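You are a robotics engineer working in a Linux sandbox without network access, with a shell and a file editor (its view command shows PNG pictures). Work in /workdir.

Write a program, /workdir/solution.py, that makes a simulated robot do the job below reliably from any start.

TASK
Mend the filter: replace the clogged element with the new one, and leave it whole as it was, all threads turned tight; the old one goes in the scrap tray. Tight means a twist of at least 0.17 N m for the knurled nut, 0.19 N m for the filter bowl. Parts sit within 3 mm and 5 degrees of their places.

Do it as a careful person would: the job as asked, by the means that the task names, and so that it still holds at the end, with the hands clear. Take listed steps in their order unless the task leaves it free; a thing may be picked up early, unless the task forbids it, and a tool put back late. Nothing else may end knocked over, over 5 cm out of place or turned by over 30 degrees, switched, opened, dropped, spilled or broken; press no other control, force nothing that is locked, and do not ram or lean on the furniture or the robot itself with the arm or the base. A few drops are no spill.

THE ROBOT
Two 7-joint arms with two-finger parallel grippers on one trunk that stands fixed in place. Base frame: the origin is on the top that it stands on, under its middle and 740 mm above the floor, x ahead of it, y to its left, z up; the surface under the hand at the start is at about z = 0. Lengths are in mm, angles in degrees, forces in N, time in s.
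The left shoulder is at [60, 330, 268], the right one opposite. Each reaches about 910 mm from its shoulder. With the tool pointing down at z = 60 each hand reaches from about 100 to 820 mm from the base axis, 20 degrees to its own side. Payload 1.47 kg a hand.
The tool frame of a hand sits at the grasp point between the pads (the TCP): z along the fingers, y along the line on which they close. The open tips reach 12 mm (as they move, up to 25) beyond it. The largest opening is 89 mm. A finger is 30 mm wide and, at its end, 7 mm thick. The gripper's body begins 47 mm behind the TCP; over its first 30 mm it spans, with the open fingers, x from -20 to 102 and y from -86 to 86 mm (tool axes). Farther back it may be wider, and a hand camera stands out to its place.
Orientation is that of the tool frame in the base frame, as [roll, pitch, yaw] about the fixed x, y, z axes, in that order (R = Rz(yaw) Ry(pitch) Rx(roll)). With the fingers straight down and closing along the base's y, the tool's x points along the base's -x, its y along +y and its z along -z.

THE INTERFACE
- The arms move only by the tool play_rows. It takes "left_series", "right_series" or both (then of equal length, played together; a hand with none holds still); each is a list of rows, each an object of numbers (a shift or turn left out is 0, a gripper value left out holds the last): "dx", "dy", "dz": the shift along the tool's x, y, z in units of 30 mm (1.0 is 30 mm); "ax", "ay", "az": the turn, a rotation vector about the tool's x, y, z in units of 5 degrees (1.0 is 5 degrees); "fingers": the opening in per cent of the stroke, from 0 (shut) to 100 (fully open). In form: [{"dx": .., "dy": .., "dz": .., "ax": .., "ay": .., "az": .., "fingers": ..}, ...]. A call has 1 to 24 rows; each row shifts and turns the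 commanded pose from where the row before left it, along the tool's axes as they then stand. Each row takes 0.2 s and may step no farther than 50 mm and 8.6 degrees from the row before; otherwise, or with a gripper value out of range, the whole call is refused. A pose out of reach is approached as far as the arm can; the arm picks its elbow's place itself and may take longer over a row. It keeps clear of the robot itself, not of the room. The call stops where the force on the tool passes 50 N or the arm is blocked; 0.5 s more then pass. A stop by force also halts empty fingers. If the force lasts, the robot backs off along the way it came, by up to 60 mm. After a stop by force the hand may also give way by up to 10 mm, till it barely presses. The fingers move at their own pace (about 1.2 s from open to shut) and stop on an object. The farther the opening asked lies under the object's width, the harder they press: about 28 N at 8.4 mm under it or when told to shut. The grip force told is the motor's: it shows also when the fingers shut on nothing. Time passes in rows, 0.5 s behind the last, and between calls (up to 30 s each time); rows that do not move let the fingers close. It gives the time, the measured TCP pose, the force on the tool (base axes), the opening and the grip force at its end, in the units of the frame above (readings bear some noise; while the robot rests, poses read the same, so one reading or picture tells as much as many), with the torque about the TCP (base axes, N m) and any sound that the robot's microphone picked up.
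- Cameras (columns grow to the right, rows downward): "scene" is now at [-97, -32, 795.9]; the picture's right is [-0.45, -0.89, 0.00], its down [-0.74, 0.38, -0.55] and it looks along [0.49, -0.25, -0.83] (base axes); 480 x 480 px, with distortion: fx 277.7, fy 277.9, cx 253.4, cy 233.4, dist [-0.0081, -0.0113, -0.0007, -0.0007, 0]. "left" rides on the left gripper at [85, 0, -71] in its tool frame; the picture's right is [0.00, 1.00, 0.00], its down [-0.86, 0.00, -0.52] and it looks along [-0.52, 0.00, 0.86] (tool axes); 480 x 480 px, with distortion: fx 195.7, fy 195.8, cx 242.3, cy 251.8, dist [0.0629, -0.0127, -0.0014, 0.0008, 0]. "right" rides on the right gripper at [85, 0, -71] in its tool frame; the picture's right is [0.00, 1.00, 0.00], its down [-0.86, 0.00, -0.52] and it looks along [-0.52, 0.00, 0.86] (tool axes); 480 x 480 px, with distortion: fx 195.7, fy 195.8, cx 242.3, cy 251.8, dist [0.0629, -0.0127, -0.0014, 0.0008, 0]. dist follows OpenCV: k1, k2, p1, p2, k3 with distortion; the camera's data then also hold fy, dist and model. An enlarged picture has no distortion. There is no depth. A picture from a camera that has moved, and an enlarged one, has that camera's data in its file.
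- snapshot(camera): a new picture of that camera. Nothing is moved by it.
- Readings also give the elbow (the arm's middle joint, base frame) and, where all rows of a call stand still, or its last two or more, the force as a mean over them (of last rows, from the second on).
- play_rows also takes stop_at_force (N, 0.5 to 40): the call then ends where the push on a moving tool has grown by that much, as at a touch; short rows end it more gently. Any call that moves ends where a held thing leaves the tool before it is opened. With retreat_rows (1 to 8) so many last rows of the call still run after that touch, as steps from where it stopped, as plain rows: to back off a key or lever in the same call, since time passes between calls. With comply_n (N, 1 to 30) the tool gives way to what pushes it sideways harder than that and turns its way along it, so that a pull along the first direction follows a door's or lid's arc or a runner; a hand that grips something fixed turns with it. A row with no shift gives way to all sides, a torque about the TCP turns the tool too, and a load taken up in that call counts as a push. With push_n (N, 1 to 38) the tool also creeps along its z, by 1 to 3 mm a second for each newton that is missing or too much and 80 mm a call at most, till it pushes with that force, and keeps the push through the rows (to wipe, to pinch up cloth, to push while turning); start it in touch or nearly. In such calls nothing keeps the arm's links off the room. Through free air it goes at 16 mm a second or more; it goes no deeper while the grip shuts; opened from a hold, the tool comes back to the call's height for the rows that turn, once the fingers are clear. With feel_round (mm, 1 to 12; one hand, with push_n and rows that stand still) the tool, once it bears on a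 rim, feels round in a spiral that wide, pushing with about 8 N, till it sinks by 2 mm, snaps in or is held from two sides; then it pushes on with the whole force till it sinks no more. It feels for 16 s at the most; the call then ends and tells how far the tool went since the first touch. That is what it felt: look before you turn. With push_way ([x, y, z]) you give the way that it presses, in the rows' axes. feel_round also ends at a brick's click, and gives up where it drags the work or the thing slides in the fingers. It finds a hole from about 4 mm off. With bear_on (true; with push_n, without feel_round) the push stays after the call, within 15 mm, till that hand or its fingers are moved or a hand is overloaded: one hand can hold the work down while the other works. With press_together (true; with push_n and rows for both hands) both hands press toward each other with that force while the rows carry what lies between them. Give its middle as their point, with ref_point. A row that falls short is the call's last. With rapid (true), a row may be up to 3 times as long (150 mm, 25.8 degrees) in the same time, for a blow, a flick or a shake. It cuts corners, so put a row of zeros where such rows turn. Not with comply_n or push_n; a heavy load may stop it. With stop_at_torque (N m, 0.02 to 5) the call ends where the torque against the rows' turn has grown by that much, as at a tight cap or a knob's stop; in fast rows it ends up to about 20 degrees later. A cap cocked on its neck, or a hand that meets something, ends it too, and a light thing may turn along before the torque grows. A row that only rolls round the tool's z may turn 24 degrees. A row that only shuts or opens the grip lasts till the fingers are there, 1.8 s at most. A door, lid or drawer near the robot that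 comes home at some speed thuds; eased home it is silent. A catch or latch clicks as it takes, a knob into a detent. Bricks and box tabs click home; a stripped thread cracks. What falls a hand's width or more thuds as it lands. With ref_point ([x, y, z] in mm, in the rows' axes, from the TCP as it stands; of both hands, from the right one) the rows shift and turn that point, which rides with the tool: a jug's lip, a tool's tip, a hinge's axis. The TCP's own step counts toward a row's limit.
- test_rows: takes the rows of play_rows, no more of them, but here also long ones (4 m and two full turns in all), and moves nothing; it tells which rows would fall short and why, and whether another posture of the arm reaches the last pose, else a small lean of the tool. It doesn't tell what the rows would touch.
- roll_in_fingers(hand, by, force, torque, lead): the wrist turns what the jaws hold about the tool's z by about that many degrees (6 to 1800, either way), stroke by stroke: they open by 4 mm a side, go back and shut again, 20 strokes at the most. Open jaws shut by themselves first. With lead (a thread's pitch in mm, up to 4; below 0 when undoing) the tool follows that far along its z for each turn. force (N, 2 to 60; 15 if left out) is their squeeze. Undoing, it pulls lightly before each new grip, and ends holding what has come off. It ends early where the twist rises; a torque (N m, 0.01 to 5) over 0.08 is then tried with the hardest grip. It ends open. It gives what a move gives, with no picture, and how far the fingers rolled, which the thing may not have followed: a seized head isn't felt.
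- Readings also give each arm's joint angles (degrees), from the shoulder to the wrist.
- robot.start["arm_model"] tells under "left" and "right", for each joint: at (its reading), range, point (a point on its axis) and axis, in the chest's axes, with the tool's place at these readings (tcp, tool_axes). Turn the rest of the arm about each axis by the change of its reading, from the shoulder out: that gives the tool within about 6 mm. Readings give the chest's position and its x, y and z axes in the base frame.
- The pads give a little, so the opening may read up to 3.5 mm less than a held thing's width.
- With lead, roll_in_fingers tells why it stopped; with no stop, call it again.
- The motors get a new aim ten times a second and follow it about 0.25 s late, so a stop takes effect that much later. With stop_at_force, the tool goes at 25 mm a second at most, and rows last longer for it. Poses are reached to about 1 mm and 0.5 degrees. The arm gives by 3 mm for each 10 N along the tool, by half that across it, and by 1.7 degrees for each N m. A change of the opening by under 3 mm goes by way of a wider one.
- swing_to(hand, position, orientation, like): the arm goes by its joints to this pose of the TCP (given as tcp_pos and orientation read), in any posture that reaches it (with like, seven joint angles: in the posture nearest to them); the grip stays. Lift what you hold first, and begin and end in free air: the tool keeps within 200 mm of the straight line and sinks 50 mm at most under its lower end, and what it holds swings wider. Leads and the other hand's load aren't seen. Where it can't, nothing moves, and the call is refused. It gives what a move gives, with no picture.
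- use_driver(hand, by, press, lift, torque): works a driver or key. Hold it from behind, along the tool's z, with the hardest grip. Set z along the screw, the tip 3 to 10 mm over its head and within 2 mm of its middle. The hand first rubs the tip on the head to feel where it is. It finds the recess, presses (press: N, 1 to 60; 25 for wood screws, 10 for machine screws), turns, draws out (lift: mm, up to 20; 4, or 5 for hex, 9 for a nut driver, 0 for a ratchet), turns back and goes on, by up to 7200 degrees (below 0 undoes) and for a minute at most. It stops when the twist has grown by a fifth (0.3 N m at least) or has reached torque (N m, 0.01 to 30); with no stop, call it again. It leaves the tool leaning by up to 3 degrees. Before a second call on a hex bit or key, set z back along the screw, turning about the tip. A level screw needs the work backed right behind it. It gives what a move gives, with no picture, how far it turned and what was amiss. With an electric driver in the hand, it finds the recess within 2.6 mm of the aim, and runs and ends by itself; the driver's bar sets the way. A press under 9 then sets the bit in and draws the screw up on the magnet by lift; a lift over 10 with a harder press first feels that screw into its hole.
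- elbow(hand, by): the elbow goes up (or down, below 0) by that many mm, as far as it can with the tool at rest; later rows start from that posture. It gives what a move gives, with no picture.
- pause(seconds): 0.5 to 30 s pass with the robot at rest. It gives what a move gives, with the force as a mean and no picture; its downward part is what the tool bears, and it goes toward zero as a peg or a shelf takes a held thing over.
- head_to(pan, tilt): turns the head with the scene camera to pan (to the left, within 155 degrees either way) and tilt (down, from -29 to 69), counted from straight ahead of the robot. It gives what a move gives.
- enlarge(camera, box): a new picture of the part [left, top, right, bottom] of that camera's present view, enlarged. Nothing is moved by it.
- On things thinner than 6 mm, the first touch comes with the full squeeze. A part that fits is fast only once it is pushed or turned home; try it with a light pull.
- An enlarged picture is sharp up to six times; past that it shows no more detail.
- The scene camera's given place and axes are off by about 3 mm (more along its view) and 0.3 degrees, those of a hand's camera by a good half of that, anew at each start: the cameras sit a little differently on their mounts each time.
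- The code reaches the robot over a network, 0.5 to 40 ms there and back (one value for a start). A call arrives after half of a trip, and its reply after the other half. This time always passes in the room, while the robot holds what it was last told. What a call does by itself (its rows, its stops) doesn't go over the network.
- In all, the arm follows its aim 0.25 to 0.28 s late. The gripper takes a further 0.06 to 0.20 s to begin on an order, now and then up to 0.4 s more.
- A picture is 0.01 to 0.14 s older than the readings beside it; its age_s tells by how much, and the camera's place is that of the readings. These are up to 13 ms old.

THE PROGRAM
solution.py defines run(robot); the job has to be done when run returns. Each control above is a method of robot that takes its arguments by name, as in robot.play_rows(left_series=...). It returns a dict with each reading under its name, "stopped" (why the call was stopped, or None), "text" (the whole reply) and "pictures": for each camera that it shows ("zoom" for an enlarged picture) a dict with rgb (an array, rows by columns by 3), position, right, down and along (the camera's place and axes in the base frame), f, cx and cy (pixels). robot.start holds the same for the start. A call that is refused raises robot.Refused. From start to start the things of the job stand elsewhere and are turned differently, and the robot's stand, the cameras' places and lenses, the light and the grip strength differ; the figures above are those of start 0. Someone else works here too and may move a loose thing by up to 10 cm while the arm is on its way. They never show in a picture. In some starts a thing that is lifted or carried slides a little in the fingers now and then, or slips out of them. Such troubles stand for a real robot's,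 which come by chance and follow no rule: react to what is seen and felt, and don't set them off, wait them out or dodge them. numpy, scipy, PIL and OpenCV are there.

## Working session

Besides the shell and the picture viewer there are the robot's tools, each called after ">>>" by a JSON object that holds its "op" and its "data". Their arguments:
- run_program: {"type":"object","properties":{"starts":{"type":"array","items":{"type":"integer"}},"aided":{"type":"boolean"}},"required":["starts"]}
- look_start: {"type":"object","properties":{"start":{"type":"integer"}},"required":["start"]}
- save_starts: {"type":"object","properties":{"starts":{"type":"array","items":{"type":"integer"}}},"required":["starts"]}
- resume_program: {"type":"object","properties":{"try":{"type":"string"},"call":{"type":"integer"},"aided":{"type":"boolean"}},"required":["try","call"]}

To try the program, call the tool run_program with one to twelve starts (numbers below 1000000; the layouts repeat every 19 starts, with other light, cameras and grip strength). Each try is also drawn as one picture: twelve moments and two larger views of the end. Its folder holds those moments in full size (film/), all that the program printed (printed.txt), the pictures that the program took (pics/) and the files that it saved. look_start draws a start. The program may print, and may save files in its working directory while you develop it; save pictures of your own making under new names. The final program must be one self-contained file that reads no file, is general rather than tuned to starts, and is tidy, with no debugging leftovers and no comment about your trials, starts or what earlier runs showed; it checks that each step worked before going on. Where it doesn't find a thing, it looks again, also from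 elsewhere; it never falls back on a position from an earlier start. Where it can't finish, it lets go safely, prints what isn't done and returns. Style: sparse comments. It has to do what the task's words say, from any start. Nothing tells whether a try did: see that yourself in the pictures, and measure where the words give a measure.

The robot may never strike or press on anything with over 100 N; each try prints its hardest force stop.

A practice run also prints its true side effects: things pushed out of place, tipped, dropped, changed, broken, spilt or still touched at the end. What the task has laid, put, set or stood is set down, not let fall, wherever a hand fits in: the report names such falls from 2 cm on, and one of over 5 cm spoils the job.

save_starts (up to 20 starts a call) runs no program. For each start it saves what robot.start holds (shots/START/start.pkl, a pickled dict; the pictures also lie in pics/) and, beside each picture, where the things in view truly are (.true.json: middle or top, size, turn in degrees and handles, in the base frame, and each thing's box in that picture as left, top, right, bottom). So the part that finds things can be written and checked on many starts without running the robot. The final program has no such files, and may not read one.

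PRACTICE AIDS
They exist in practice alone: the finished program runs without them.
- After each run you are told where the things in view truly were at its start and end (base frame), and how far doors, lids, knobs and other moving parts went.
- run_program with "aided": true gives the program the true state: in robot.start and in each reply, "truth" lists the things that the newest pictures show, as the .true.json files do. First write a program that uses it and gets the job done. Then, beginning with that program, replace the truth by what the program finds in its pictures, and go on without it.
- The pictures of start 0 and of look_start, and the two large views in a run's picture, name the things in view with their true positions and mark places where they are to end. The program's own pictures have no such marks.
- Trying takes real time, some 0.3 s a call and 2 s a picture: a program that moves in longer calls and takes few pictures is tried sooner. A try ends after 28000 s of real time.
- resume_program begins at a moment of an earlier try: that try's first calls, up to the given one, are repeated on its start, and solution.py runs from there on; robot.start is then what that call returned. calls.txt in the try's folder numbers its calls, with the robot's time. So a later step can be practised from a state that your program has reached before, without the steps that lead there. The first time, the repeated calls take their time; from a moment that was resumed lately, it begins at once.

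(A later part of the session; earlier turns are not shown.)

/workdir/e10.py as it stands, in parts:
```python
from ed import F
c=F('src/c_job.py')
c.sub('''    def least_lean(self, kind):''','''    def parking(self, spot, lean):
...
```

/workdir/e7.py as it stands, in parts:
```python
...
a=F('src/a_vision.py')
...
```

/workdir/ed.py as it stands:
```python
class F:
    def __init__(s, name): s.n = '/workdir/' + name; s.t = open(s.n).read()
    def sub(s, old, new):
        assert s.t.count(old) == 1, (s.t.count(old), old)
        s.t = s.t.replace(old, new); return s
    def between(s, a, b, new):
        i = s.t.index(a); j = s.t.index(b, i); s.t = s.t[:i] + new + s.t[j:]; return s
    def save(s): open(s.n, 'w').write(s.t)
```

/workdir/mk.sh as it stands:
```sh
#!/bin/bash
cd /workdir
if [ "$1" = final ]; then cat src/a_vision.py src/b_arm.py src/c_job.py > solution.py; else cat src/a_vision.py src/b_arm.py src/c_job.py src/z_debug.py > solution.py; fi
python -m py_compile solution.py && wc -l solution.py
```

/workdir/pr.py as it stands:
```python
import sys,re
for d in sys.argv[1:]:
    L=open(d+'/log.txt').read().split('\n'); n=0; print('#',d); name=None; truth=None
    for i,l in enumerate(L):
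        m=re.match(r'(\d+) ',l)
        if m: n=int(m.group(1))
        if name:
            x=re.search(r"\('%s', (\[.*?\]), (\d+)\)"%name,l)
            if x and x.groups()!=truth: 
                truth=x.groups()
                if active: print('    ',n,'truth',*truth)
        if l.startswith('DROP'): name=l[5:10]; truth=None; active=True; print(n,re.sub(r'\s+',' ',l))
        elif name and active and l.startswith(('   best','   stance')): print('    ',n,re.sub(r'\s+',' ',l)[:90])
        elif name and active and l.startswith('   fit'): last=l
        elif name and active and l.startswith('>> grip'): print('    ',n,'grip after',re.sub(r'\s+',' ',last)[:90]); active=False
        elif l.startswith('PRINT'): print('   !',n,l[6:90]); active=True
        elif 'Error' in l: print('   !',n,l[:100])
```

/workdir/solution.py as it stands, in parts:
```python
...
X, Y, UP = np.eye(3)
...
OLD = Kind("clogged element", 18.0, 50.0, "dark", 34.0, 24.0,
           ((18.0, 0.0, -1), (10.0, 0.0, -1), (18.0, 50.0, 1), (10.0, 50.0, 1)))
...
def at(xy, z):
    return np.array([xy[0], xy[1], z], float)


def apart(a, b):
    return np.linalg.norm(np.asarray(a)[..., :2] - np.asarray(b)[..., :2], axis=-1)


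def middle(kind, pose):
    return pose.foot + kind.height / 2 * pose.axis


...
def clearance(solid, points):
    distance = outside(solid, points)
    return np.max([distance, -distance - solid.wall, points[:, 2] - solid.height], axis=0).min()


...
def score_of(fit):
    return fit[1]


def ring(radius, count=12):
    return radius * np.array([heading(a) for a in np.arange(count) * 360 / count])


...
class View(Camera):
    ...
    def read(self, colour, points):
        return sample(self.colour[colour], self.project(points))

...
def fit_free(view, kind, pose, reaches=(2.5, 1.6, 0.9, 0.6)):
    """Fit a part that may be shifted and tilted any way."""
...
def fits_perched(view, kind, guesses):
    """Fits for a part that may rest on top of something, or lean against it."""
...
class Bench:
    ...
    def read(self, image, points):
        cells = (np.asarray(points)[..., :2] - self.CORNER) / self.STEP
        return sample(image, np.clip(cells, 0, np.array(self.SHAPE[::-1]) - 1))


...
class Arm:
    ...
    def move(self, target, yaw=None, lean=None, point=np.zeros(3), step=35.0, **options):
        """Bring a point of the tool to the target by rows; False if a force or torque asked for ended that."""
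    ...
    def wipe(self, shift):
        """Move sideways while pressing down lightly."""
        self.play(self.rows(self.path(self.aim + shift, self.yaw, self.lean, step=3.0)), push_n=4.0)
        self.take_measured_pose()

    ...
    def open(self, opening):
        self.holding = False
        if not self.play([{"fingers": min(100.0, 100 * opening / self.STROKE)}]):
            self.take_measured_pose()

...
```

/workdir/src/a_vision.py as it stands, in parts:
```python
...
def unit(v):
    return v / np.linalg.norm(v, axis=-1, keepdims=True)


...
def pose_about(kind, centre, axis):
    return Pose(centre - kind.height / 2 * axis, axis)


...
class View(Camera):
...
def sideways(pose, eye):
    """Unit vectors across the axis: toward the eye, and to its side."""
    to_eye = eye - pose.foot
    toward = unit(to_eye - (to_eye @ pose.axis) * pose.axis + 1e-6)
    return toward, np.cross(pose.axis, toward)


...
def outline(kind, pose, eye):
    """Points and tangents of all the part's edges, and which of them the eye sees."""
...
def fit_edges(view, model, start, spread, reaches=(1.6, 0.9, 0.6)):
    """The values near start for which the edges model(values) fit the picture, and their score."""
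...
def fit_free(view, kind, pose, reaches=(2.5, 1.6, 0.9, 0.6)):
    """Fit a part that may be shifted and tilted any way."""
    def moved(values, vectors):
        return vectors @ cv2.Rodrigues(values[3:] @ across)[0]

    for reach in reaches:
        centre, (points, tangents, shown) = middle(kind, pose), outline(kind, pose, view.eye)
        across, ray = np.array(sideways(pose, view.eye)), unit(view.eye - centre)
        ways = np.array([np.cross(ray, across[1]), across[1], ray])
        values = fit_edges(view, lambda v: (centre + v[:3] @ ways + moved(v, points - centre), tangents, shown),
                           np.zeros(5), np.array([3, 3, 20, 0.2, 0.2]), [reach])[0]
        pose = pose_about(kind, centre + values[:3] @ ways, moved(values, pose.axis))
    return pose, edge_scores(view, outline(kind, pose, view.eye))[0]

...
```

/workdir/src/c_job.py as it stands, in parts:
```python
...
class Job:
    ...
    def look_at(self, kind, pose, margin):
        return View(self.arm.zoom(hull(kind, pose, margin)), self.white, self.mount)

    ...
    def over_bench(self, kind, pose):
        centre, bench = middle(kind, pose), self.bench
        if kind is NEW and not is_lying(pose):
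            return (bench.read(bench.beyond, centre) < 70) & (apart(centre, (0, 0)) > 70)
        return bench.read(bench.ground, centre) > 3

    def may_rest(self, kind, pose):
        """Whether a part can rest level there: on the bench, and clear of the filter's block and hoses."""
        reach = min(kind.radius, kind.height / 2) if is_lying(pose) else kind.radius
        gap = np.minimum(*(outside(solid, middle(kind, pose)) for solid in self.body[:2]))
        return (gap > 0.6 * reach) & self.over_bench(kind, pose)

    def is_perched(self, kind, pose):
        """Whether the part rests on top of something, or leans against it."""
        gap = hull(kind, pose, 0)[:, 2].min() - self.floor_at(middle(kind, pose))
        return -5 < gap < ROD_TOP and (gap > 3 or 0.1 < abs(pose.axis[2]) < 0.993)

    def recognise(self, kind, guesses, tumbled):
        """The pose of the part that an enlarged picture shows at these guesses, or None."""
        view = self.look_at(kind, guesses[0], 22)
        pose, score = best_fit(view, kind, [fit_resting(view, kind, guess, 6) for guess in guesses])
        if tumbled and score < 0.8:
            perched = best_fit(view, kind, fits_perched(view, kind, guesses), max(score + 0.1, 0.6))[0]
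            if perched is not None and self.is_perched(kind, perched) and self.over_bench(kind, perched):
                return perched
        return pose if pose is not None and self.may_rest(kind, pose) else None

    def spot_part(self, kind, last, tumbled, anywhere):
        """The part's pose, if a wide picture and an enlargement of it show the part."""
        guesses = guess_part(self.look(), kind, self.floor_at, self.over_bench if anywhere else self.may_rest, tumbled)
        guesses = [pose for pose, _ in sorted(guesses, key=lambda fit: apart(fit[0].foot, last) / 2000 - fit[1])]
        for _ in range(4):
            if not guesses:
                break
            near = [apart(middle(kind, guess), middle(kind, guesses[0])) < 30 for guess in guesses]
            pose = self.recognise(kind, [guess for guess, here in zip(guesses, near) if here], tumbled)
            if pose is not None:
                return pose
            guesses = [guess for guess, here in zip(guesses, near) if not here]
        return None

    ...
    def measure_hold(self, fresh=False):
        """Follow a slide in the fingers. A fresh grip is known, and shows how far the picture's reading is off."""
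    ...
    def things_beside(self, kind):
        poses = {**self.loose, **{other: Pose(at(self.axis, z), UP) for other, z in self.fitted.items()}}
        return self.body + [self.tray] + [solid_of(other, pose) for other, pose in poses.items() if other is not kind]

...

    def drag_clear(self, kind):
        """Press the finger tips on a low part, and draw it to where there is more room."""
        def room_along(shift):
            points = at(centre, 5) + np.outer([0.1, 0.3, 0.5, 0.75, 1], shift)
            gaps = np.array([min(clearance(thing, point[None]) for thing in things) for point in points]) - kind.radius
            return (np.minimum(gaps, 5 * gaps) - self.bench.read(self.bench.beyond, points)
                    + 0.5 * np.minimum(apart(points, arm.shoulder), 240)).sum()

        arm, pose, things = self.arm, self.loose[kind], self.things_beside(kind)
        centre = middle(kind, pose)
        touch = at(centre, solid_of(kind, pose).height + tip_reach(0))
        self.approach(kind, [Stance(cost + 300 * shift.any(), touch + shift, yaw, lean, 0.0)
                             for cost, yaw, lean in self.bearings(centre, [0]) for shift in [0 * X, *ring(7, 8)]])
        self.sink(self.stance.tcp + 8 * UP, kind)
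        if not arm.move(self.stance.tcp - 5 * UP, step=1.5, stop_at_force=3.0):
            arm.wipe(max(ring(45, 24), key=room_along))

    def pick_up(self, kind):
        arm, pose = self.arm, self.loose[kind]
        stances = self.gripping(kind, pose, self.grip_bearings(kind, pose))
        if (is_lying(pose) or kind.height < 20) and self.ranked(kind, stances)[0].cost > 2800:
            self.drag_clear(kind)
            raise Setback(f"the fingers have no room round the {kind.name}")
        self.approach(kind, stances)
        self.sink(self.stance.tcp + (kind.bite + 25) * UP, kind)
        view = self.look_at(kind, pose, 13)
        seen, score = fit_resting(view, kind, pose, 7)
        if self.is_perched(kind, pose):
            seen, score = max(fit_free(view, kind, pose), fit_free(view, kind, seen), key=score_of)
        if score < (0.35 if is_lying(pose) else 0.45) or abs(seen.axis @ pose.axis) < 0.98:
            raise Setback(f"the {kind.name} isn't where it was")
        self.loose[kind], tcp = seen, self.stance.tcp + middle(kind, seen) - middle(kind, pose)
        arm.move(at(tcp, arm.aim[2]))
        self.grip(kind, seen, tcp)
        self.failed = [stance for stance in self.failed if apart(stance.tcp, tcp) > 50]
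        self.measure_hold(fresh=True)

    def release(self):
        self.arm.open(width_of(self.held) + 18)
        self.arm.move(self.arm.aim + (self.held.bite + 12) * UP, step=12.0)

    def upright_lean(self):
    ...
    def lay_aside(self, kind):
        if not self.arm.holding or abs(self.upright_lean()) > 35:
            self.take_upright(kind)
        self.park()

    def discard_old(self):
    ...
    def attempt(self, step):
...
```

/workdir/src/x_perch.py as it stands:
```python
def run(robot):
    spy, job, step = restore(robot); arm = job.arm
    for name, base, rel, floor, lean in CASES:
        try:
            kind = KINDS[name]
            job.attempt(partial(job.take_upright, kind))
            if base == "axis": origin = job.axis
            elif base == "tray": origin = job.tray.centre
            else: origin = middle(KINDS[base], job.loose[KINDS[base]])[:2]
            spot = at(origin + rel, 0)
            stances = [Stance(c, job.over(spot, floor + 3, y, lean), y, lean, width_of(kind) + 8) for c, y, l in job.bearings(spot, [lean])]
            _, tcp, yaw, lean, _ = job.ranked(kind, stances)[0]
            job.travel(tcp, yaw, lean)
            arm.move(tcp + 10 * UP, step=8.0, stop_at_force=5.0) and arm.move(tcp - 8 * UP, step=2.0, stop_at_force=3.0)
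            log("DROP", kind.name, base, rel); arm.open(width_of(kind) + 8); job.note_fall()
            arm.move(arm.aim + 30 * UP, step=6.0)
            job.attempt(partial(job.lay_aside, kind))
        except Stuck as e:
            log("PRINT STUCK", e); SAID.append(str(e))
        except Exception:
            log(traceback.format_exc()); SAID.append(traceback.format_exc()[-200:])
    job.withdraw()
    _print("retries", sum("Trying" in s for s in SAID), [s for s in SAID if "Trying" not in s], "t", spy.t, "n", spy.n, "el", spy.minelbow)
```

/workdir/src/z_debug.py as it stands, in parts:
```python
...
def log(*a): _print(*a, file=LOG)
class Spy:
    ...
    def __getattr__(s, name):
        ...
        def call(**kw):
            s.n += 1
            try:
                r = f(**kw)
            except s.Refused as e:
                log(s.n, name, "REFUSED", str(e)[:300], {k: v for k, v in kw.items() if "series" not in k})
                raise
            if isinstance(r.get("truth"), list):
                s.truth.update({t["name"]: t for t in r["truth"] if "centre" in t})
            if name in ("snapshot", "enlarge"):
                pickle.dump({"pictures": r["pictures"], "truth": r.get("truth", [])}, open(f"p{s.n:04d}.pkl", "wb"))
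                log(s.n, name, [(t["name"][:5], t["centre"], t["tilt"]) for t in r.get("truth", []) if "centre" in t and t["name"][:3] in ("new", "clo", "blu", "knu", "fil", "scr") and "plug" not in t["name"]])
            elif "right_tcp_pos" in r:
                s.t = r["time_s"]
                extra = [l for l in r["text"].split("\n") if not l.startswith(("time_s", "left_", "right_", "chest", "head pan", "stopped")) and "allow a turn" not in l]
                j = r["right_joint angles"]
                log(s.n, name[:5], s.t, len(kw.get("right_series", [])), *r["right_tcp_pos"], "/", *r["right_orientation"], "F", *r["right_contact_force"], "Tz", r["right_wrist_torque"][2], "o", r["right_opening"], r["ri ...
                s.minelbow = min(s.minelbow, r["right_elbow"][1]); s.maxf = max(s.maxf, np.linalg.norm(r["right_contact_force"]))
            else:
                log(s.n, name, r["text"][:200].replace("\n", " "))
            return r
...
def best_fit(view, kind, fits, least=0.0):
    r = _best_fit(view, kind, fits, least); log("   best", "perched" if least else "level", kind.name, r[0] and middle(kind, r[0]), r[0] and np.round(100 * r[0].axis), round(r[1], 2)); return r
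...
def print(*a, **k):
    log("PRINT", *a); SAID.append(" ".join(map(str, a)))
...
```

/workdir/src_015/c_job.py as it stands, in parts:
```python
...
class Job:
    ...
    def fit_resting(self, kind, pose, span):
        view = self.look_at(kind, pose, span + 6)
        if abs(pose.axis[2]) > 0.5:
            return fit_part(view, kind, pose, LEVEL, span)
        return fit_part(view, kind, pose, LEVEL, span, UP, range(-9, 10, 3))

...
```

```bash
cd /workdir && python - <<'E'
from ed import F
F('src/c_job.py').between('    def recognise(', '    def spot_part(', '''    def refit_perched(self, view, kind, guesses, fit):
        """That fit, unless a perched pose near the guesses fits far better."""
        if score_of(fit) < 0.8:
            pose, score = best_fit(view, kind, fits_perched(view, kind, guesses), max(score_of(fit) + 0.1, 0.6))
            if pose is not None and self.is_perched(kind, pose) and self.over_bench(kind, pose):
                return pose, score
        return fit

    def recognise(self, kind, guesses, tumbled):
        """The pose of the part that an enlarged picture shows at these guesses, or None."""
        view = self.look_at(kind, guesses[0], 22)
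        fit = best_fit(view, kind, [fit_resting(view, kind, guess, 6) for guess in guesses])
        pose, _ = self.refit_perched(view, kind, guesses, fit) if tumbled else fit
        return pose if pose is not None and (self.may_rest(kind, pose) or self.is_perched(kind, pose)) else None

''').between('    def drag_clear(', '        touch = at(centre', '''    def way_out(self, kind):
        """The shift that takes a cramped part to where there is more room."""
        def room_along(shift):
            points = at(centre, 5) + np.outer([0.1, 0.3, 0.5, 0.75, 1], shift)
            gaps = np.array([min(clearance(thing, point[None]) for thing in things) for point in points]) - kind.radius
            return (np.minimum(gaps, 5 * gaps) - self.bench.read(self.bench.beyond, points)
                    + 0.5 * np.minimum(apart(points, self.arm.shoulder), 240)).sum()

        centre, things = middle(kind, self.loose[kind]), self.things_beside(kind)
        return max(ring(45, 24), key=room_along)

    def drag_clear(self, kind):
        """Press the finger tips on a low part, and draw it out."""
        arm, pose = self.arm, self.loose[kind]
        centre = middle(kind, pose)
''').sub('arm.wipe(max(ring(45, 24), key=room_along))','arm.wipe(self.way_out(kind))').sub('''        if self.is_perched(kind, pose):
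            seen, score = max(fit_free(view, kind, pose), fit_free(view, kind, seen), key=score_of)
''','''        if self.setbacks:
            seen, score = self.refit_perched(view, kind, [pose], (seen, score))
''').sub('''        self.measure_hold(fresh=True)

    def release(self):''','''        self.measure_hold(fresh=True)
        # A part that resists a light pull is caught under something.
        if not arm.move(arm.aim + 9 * UP, step=3.0, stop_at_force=8.0):
            arm.move(arm.aim + self.way_out(kind) / 2, step=3.0, stop_at_force=15.0)

    def release(self):''').save()
F('src/x_perch.py').sub('''            job.attempt(partial(job.lay_aside, kind))
''','''            def again():
                job.setbacks += 1
                job.lay_aside(kind) if kind is not OLD else job.discard_old()
            job.attempt(again)
''').save()
F('src/z_debug.py').sub('and "allow a turn" not in l]','and "allow a turn" not in l and "stops so far" not in l]').save()
E
sed -i 's/print(.    .,n,.grip after.,.*\[:90\]); active=False/print("    ",n,"grip"); active=False/' pr.py
python - <<'E'
s=open('/workdir/pr.py').read()
s=s.replace("l.startswith(('   best','   stance')):","l.startswith('   best') and 'None' not in l:").replace("        elif 'Error' in l","        elif 'passed its limit' in l: print('   !!',n,'50 N')\n        elif 'Error' in l")
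open('/workdir/pr.py','w').write(s)
E
./rs.sh 0 044_start213:245 && cat src/x_perch.py >> solution.py && cat >> solution.py <<'E'
D, N, E_, B, O = "blue end disc", "knurled nut", "new element", "filter bowl", "clogged element"
CASES = [(N, D, (7, 0), 9, 0), (N, D, (-22, 0), 9, 0), (D, "axis", (14, 65), 26, 0), (D, "axis", (-58, 18), 9, 0), (N, "axis", (-48, 3), 9, 0),
         (N, E_, (1, 0), 50, 0), (D, B, (3, 0), 86, 0), (O, "tray", (-42, 0), 30, 10), (E_, "axis", (-12, 62), 26, 0), (D, "tray", (-50, 20), 30, 10)]
E
```

```text
1493 solution.py
```

>>> {"op": "resume_program", "data": {"try": "044_start213", "call": 245, "aided": true}}

```text
start 213: the program ran to its end; ended at 2657 s after 1234 calls; force stops 0; side effects: none; picture: runs/050_start213/film.png
truly, at the start (base frame, mm): new element middle [264.0, -64.0, 25.0], turned -146.0 degrees; blue end disc middle [335.0, -205.0, 89.0], turned -90.0 degrees; knurled nut middle [335.0, -205.0, 101.0], turned -90.0 degrees; filter bowl middle [335.0, -205.0, 77.0], turned -90.0 degrees; clogged element middle [335.0, -205.0, 59.0], turned -90.0 degrees; scrap tray top [325.0, -395.0, 4.0], turned -90.0 degrees; scrap tray middle [325.0, -395.0, 15.0], turned -90.0 degrees; leaflet middle [511.0, -258.0, 133.0], turned -88.0 degrees; yellow plug middle [367.0, 199.0, 6.0], turned -180.0 degrees
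truly, at the end (base frame, mm): 
retries 15 [] t 2657.4 n 1479 el -346.4
```

```bash
cd /workdir && python pr.py runs/050* | cut -c1-100 | head -110
```

```text
# runs/050_start213
268 DROP knurled nut blue end disc (7, 0)
     275 truth [233.0, 26.0, 17.0] 0
     276  best level knurled nut [229.8 27.2 7.5] [ 0. 0. 100.] 0.91
     281  best perched knurled nut [232.6 26.4 17.1] [ -3. 2. 100.] 0.92
     282 grip
   ! 290 Trying again: the part slipped out of the fingers.
     293 truth [229.0, -19.0, 8.0] 180
     294  best level knurled nut [228.5 -18.4 7.5] [ 0. 0. -100.] 0.92
     302 grip
   ! 396 Trying again: the part slipped out of the fingers.
     402 truth [181.0, 91.0, 8.0] 0
     403  best level knurled nut [179.4 91.8 7.5] [ 0. 0. 100.] 0.88
     410 grip
   ! 448 Trying again: the part slipped out of the fingers.
     455  best level knurled nut [183.4 -53.3 7.5] [ 0. 0. 100.] 0.92
     461 grip
471 DROP knurled nut blue end disc (-22, 0)
     478 truth [200.0, 25.0, 11.0] 44
     479  best perched knurled nut [197.7 25.5 8. ] [-67. -9. 74.] 0.86
     482  best level knurled nut [197. 26.1 12.4] [100. -2. 0.] 0.51
     482  best perched knurled nut [198. 26.9 7. ] [-66. -11. 74.] 0.84
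   ! 488 Trying again: the knurled nut isn't where it was.
     495  best level knurled nut [197. 25.8 12.4] [100. -3. 0.] 0.46
     495  best perched knurled nut [198.1 26.5 7.5] [-66. -10. 74.] 0.84
   ! 500 Trying again: the knurled nut isn't where it was.
     507  best perched knurled nut [198.7 25.1 10.8] [-66. -9. 74.] 0.91
     514 grip
   ! 564 Trying again: the part slipped out of the fingers.
     569 truth [183.0, -53.0, 8.0] 0
     570  best level knurled nut [183.2 -52.3 7.5] [ 0. 0. 100.] 0.92
     576 grip
619 DROP blue end disc axis (14, 65)
     627 truth [353.0, -137.0, 14.0] 35
     628  best level blue end disc [ 354.4 -133.7 4.5] [ 0. 0. 100.] 0.74
     628  best perched blue end disc [ 353. -136.3 13.6] [58. -1. 81.] 0.9
   ! 635 Trying again: the fingers have no room round the blue end disc.
     641 truth [352.0, -137.0, 14.0] 36
     642  best level blue end disc [ 352.5 -138.8 4.5] [ 0. 0. 100.] 0.56
     645  best level blue end disc [ 352. -137.8 4.5] [ 0. 0. 100.] 0.71
     648  best level blue end disc [ 353.6 -134.1 4.5] [ 0. 0. 100.] 0.75
   ! 653 Trying again: the blue end disc isn't where it was.
     659  best level blue end disc [ 352.2 -138.2 4.5] [ 0. 0. 100.] 0.68
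     659  best perched blue end disc [ 352.1 -136.1 15.1] [61. 1. 79.] 0.92
   ! 666 Trying again: the fingers have no room round the blue end disc.
     672 truth [353.0, -137.0, 14.0] 35
     673  best level blue end disc [ 354.8 -133.8 4.5] [ 0. 0. 100.] 0.76
     673  best perched blue end disc [ 353.4 -136.3 13.2] [58. 1. 82.] 0.88
   ! 679 Trying again: the fingers have no room round the blue end disc.
     685 truth [359.0, -138.0, 5.0] 0
     686  best level blue end disc [ 358. -137.6 4.5] [ 0. 0. 100.] 0.88
   ! 692 Trying again: the fingers have no room round the blue end disc.
     698 truth [395.0, -118.0, 5.0] 0
     699  best level blue end disc [ 394.3 -117. 4.5] [ 0. 0. 100.] 0.94
     707 grip
   ! 741 Trying again: the blue end disc isn't where it was.
     746 truth [286.0, 2.0, 5.0] 0
     747  best level blue end disc [285.5 2.4 4.5] [ 0. 0. 100.] 0.95
     753 grip
764 DROP blue end disc axis (-58, 18)
     771 truth [275.0, -185.0, 8.0] 11
     772  best level blue end disc [ 274.9 -183.8 4.5] [ 0. 0. 100.] 0.79
     772  best perched blue end disc [ 275.6 -184.6 7.9] [-14. 12. 98.] 0.93
     780 grip
827 DROP knurled nut axis (-48, 3)
     834 truth [226.0, -195.0, 8.0] 180
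     835  best level knurled nut [ 226.8 -194.5 7.5] [ 0. 0. -100.] 0.86
     845 grip
   ! 851 Trying again: the part slipped out of the fingers.
     859 truth [226.0, -186.0, 8.0] 180
     860  best level knurled nut [ 225.9 -185.1 7.5] [ 0. 0. -100.] 0.9
     868 grip
   ! 922 Trying again: the part slipped out of the fingers.
     927 truth [181.0, 90.0, 13.0] 90
     928  best level knurled nut [180.2 94.3 12.4] [-21. -98. 0.] 0.7
     935 grip
1106 DROP knurled nut new element (1, 0)
     1113 truth [265.0, -62.0, 54.0] 0
     1114  best level knurled nut [252. -70.1 12.4] [16. 99. 0.] 0.45
     1114  best perched knurled nut [263.9 -60.9 61.3] [ 39. -16. 91.] 0.9
     1120 grip
   ! 1127 Trying again: the part slipped out of the fingers.
     1133 truth [264.0, -66.0, 54.0] 0
     1134  best perched knurled nut [263. -65.1 55.8] [ -1. 2. 100.] 0.96
     1140 grip
1182 DROP blue end disc filter bowl (3, 0)
     1188 truth [357.0, 24.0, 91.0] 0
     1189  best perched blue end disc [357.1 25. 91.2] [ 2. -2. 100.] 0.96
     1195 grip
1240 DROP clogged element tray (-42, 0)
     1248 truth [319.0, -393.0, 22.0] 90
     1249  best level clogged element [ 318.6 -392.1 22. ] [100. 0. 0.] 0.72
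     1255 grip
1300 DROP new element axis (-12, 62)
     1308 truth [287.0, -137.0, 18.0] 90
     1309  best level new element [ 286.4 -136.2 18. ] [ 98. -21. 0.] 0.8
     1315 grip
1435 DROP blue end disc tray (-50, 20)
     1443 truth [237.0, -372.0, 5.0] 180
     1444  best level blue end disc [ 236. -370.8 4.5] [ 0. 0. 100.] 0.93
     1451 grip
```

```bash
cd /workdir && cat > sq2.py <<'E'
import sys,re
for d in sys.argv[1:]:
    L=open(d+'/log.txt').read().split('\n')
    for i,l in enumerate(L):
        if l.startswith('PRINT') and 'slipped' in l:
            moves=[k for k in L[:i] if re.match(r'\d+ (play|swing)',k)][-3:-1]
            g=[j for j in range(i) if L[j].startswith('>> grip')][-1]
            gn=[k for k in L[g:i] if re.match(r'\d+ play',k)][1].split()
            hold=[k for k in L[g:i] if k.startswith('   hold')]
            print('--',L[g][8:],'gripped call',gn[0],'t',gn[2],re.sub(r'\s+',' ',hold[0]),'last',re.sub(r'\s+',' ',hold[-1])[:30])
            for k in moves:
                p=k.split(' # ')[0].split(); o=p.index('o')
                print('    ',*p[:3],*p[4:7],'o',p[o+1],p[o+2],k.split(' # ')[0].split('|')[1][:70])
E
python sq2.py runs/050*
```

```text
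-- knurled nut gripped call 284 t 413.3  hold [-0.1 -0. 27.2] 0.8 last  hold [-0.1 -0. 27.2] 0.8 mid 
     288 swing 420.8 232.2 26.3 107.5 o 24.3 27.9  
     289 swing 421.8 232.8 26.7 149.1 o 23.5 0.8  
-- knurled nut gripped call 391 t 649.7  hold [-0.2 -0. 27.3] 0.2 last  hold [-0.2 -0. 27.3] 0.2 mid 
     394 play_ 655.2 184.1 98.9 56.8 o 24.8 28.1  
     395 swing 656.3 184.2 99.7 103.1 o 11.0 1.3  
-- knurled nut gripped call 445 t 747.9  hold [ 0.1 0. 27.2] -0.0 last  hold [ 0.1 0. 27.2] -0.0 mid 
     445 play_ 747.9 183.4 -54.4 27.2 o 24.0 27.9  
     447 play_ 749.4 183.2 -54.3 36.1 o 24.4 0.2  
-- knurled nut gripped call 552 t 985.2  hold [-0.6 -0. 27.3] -0.1 last  hold [-0.6 -0. 27.3] -0.1 mid
     560 swing 999.0 185.3 -54.5 149.3 o 24.8 28.1  
     563 play_ 1002.8 184.6 -53.8 82.9 o 0.1 19.8  stopped in row 16 (right hand): the held thing left the tool; the com
-- knurled nut gripped call 847 t 1481.5  hold [ 3.3 0. 16.9] -140.1 last  hold [ 3.3 0. 16.9] -140.1 mi
     849 play_ 1483.0 222.6 -185.1 38.6 o 23.9 27.6  
     850 play_ 1513.9 222.9 -185.5 58.0 o 6.2 1.8  
-- knurled nut gripped call 916 t 1653.1  hold [-0.4 0. 23.4] -50.0 last  hold [-0.4 0. 23.4] -50.0 mid
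     920 swing 1672.5 176.1 96.1 108.0 o 24.1 27.6  
     921 swing 1674.0 176.0 96.7 155.9 o 0.0 22.7  stopped (right hand): the held thing left the tool; the commanded pos
-- knurled nut gripped call 1122 t 2079.9  hold [-2.1 0. 27.6] -24.8 last  hold [-4.1 -0. 36.3] -1.8 mid
     1125 play_ 2082.5 267.3 -62.7 91.5 o 24.5 27.6  
     1126 play_ 2087.7 267.7 -62.5 111.2 o 0.3 20.1  stopped in row 2 (right hand): the held thing left the tool; the comm
```

```bash
cd /workdir && python -c "
from PIL import Image
im=Image.open('runs/050_start213/film.png'); print(im.size); im.crop((0,400,1280,1000)).resize((853,400)).save('/tmp/end050.png')"; tail -3 runs/050_start213/log.txt | cut -c1-120
```

```text
(1280, 1000)
1477 swing 2655.3 0 228.5 23.0 125.4 / -180.0 20.2 -35.1 F 1.1 0.2 -0.5 Tz 0.01 o 54.8 0.1 J1 -29.7 el -207.6 |  # [-29.
1478 swing 2656.3 0 228.1 22.8 183.1 / -179.9 20.2 -35.1 F -0.7 0.2 0.5 Tz -0.02 o 54.8 0.1 J1 -23.0 el -224.3 |  # [-23
1479 swing 2657.4 0 228.6 22.4 240.0 / -180.0 20.2 -35.1 F 0.4 -0.6 0.1 Tz 0.0 o 54.8 0.1 J1 -20.1 el -235.3 |  # [-20.1
```

View /tmp/end050.png

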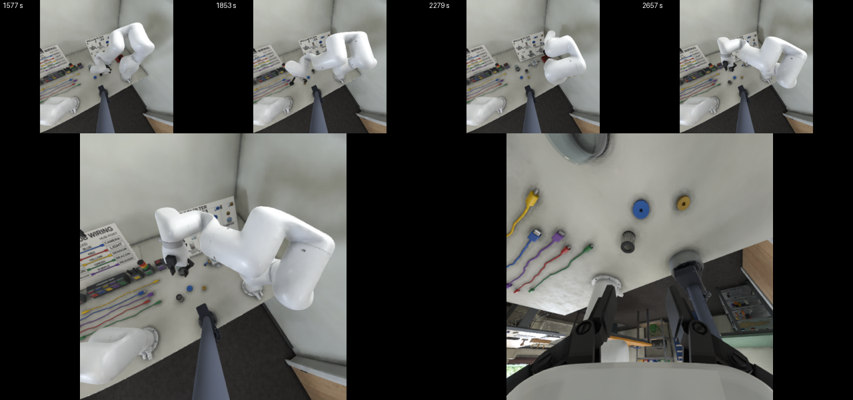

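```bash
cd /workdir && cat > tidy.py <<'E'
import ast,re,collections
src=open('/workdir/solution.py').read()
for i,l in enumerate(src.split('\n')):
    if len(l)>120: print('long',i+1,len(l))
t=ast.parse(src)
names=collections.Counter(re.findall(r'[A-Za-z_][A-Za-z_0-9]*',src))
for n in ast.walk(t):
    if isinstance(n,(ast.FunctionDef,ast.ClassDef)) and names[n.name]<2: print('unused def',n.name)
    if isinstance(n,ast.Name) and isinstance(n.ctx,ast.Store) and names[n.id]<2: print('unused name',n.id)
    if isinstance(n,ast.Attribute) and isinstance(n.ctx,ast.Store) and names[n.attr]<2: print('unused attr',n.attr)
for f in ast.walk(t):
    if isinstance(f,ast.FunctionDef):
        st={n.id for n in ast.walk(f) if isinstance(n,ast.Name) and isinstance(n.ctx,ast.Store)}|{a.arg for a in f.args.args}
        ld={n.id for n in ast.walk(f) if isinstance(n,ast.Name) and isinstance(n.ctx,ast.Load)}
        if st-ld-{'_','self'}: print(f.name,st-ld-{'_','self'})
E
python - <<'E'
from ed import F
F('src/a_vision.py').sub('''    def moved(values, vectors):
        return vectors @ cv2.Rodrigues(values[3:] @ across)[0]

    for reach in reaches:
        centre, (points, tangents, shown) = middle(kind, pose), outline(kind, pose, view.eye)
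        across, ray = np.array(sideways(pose, view.eye)), unit(view.eye - centre)
        ways = np.array([np.cross(ray, across[1]), across[1], ray])
        values = fit_edges(view, lambda v: (centre + v[:3] @ ways + moved(v, points - centre), tangents, shown),
                           np.zeros(5), np.array([3, 3, 20, 0.2, 0.2]), [reach])[0]
        pose = pose_about(kind, centre + values[:3] @ ways, moved(values, pose.axis))
''','''    def tilted(values, vectors):
        return vectors @ cv2.Rodrigues(values[3:] @ across)[0]

    for reach in reaches:
        centre, (points, tangents, shown) = middle(kind, pose), outline(kind, pose, view.eye)
        across, ray = np.array(sideways(pose, view.eye)), unit(view.eye - centre)
        ways = np.array([np.cross(ray, across[1]), across[1], ray])
        values = fit_edges(view, lambda v: (centre + v[:3] @ ways + tilted(v, points - centre), tangents, shown),
                           np.zeros(5), np.array([3, 3, 20, 0.2, 0.2]), [reach])[0]
        pose = pose_about(kind, centre + values[:3] @ ways, tilted(values, pose.axis))
''').save()
E
./mk.sh final && python tidy.py; cp solution.py solution_051.py; rm -rf src_051; cp -r src src_051
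```

```text
1406 solution.py
```

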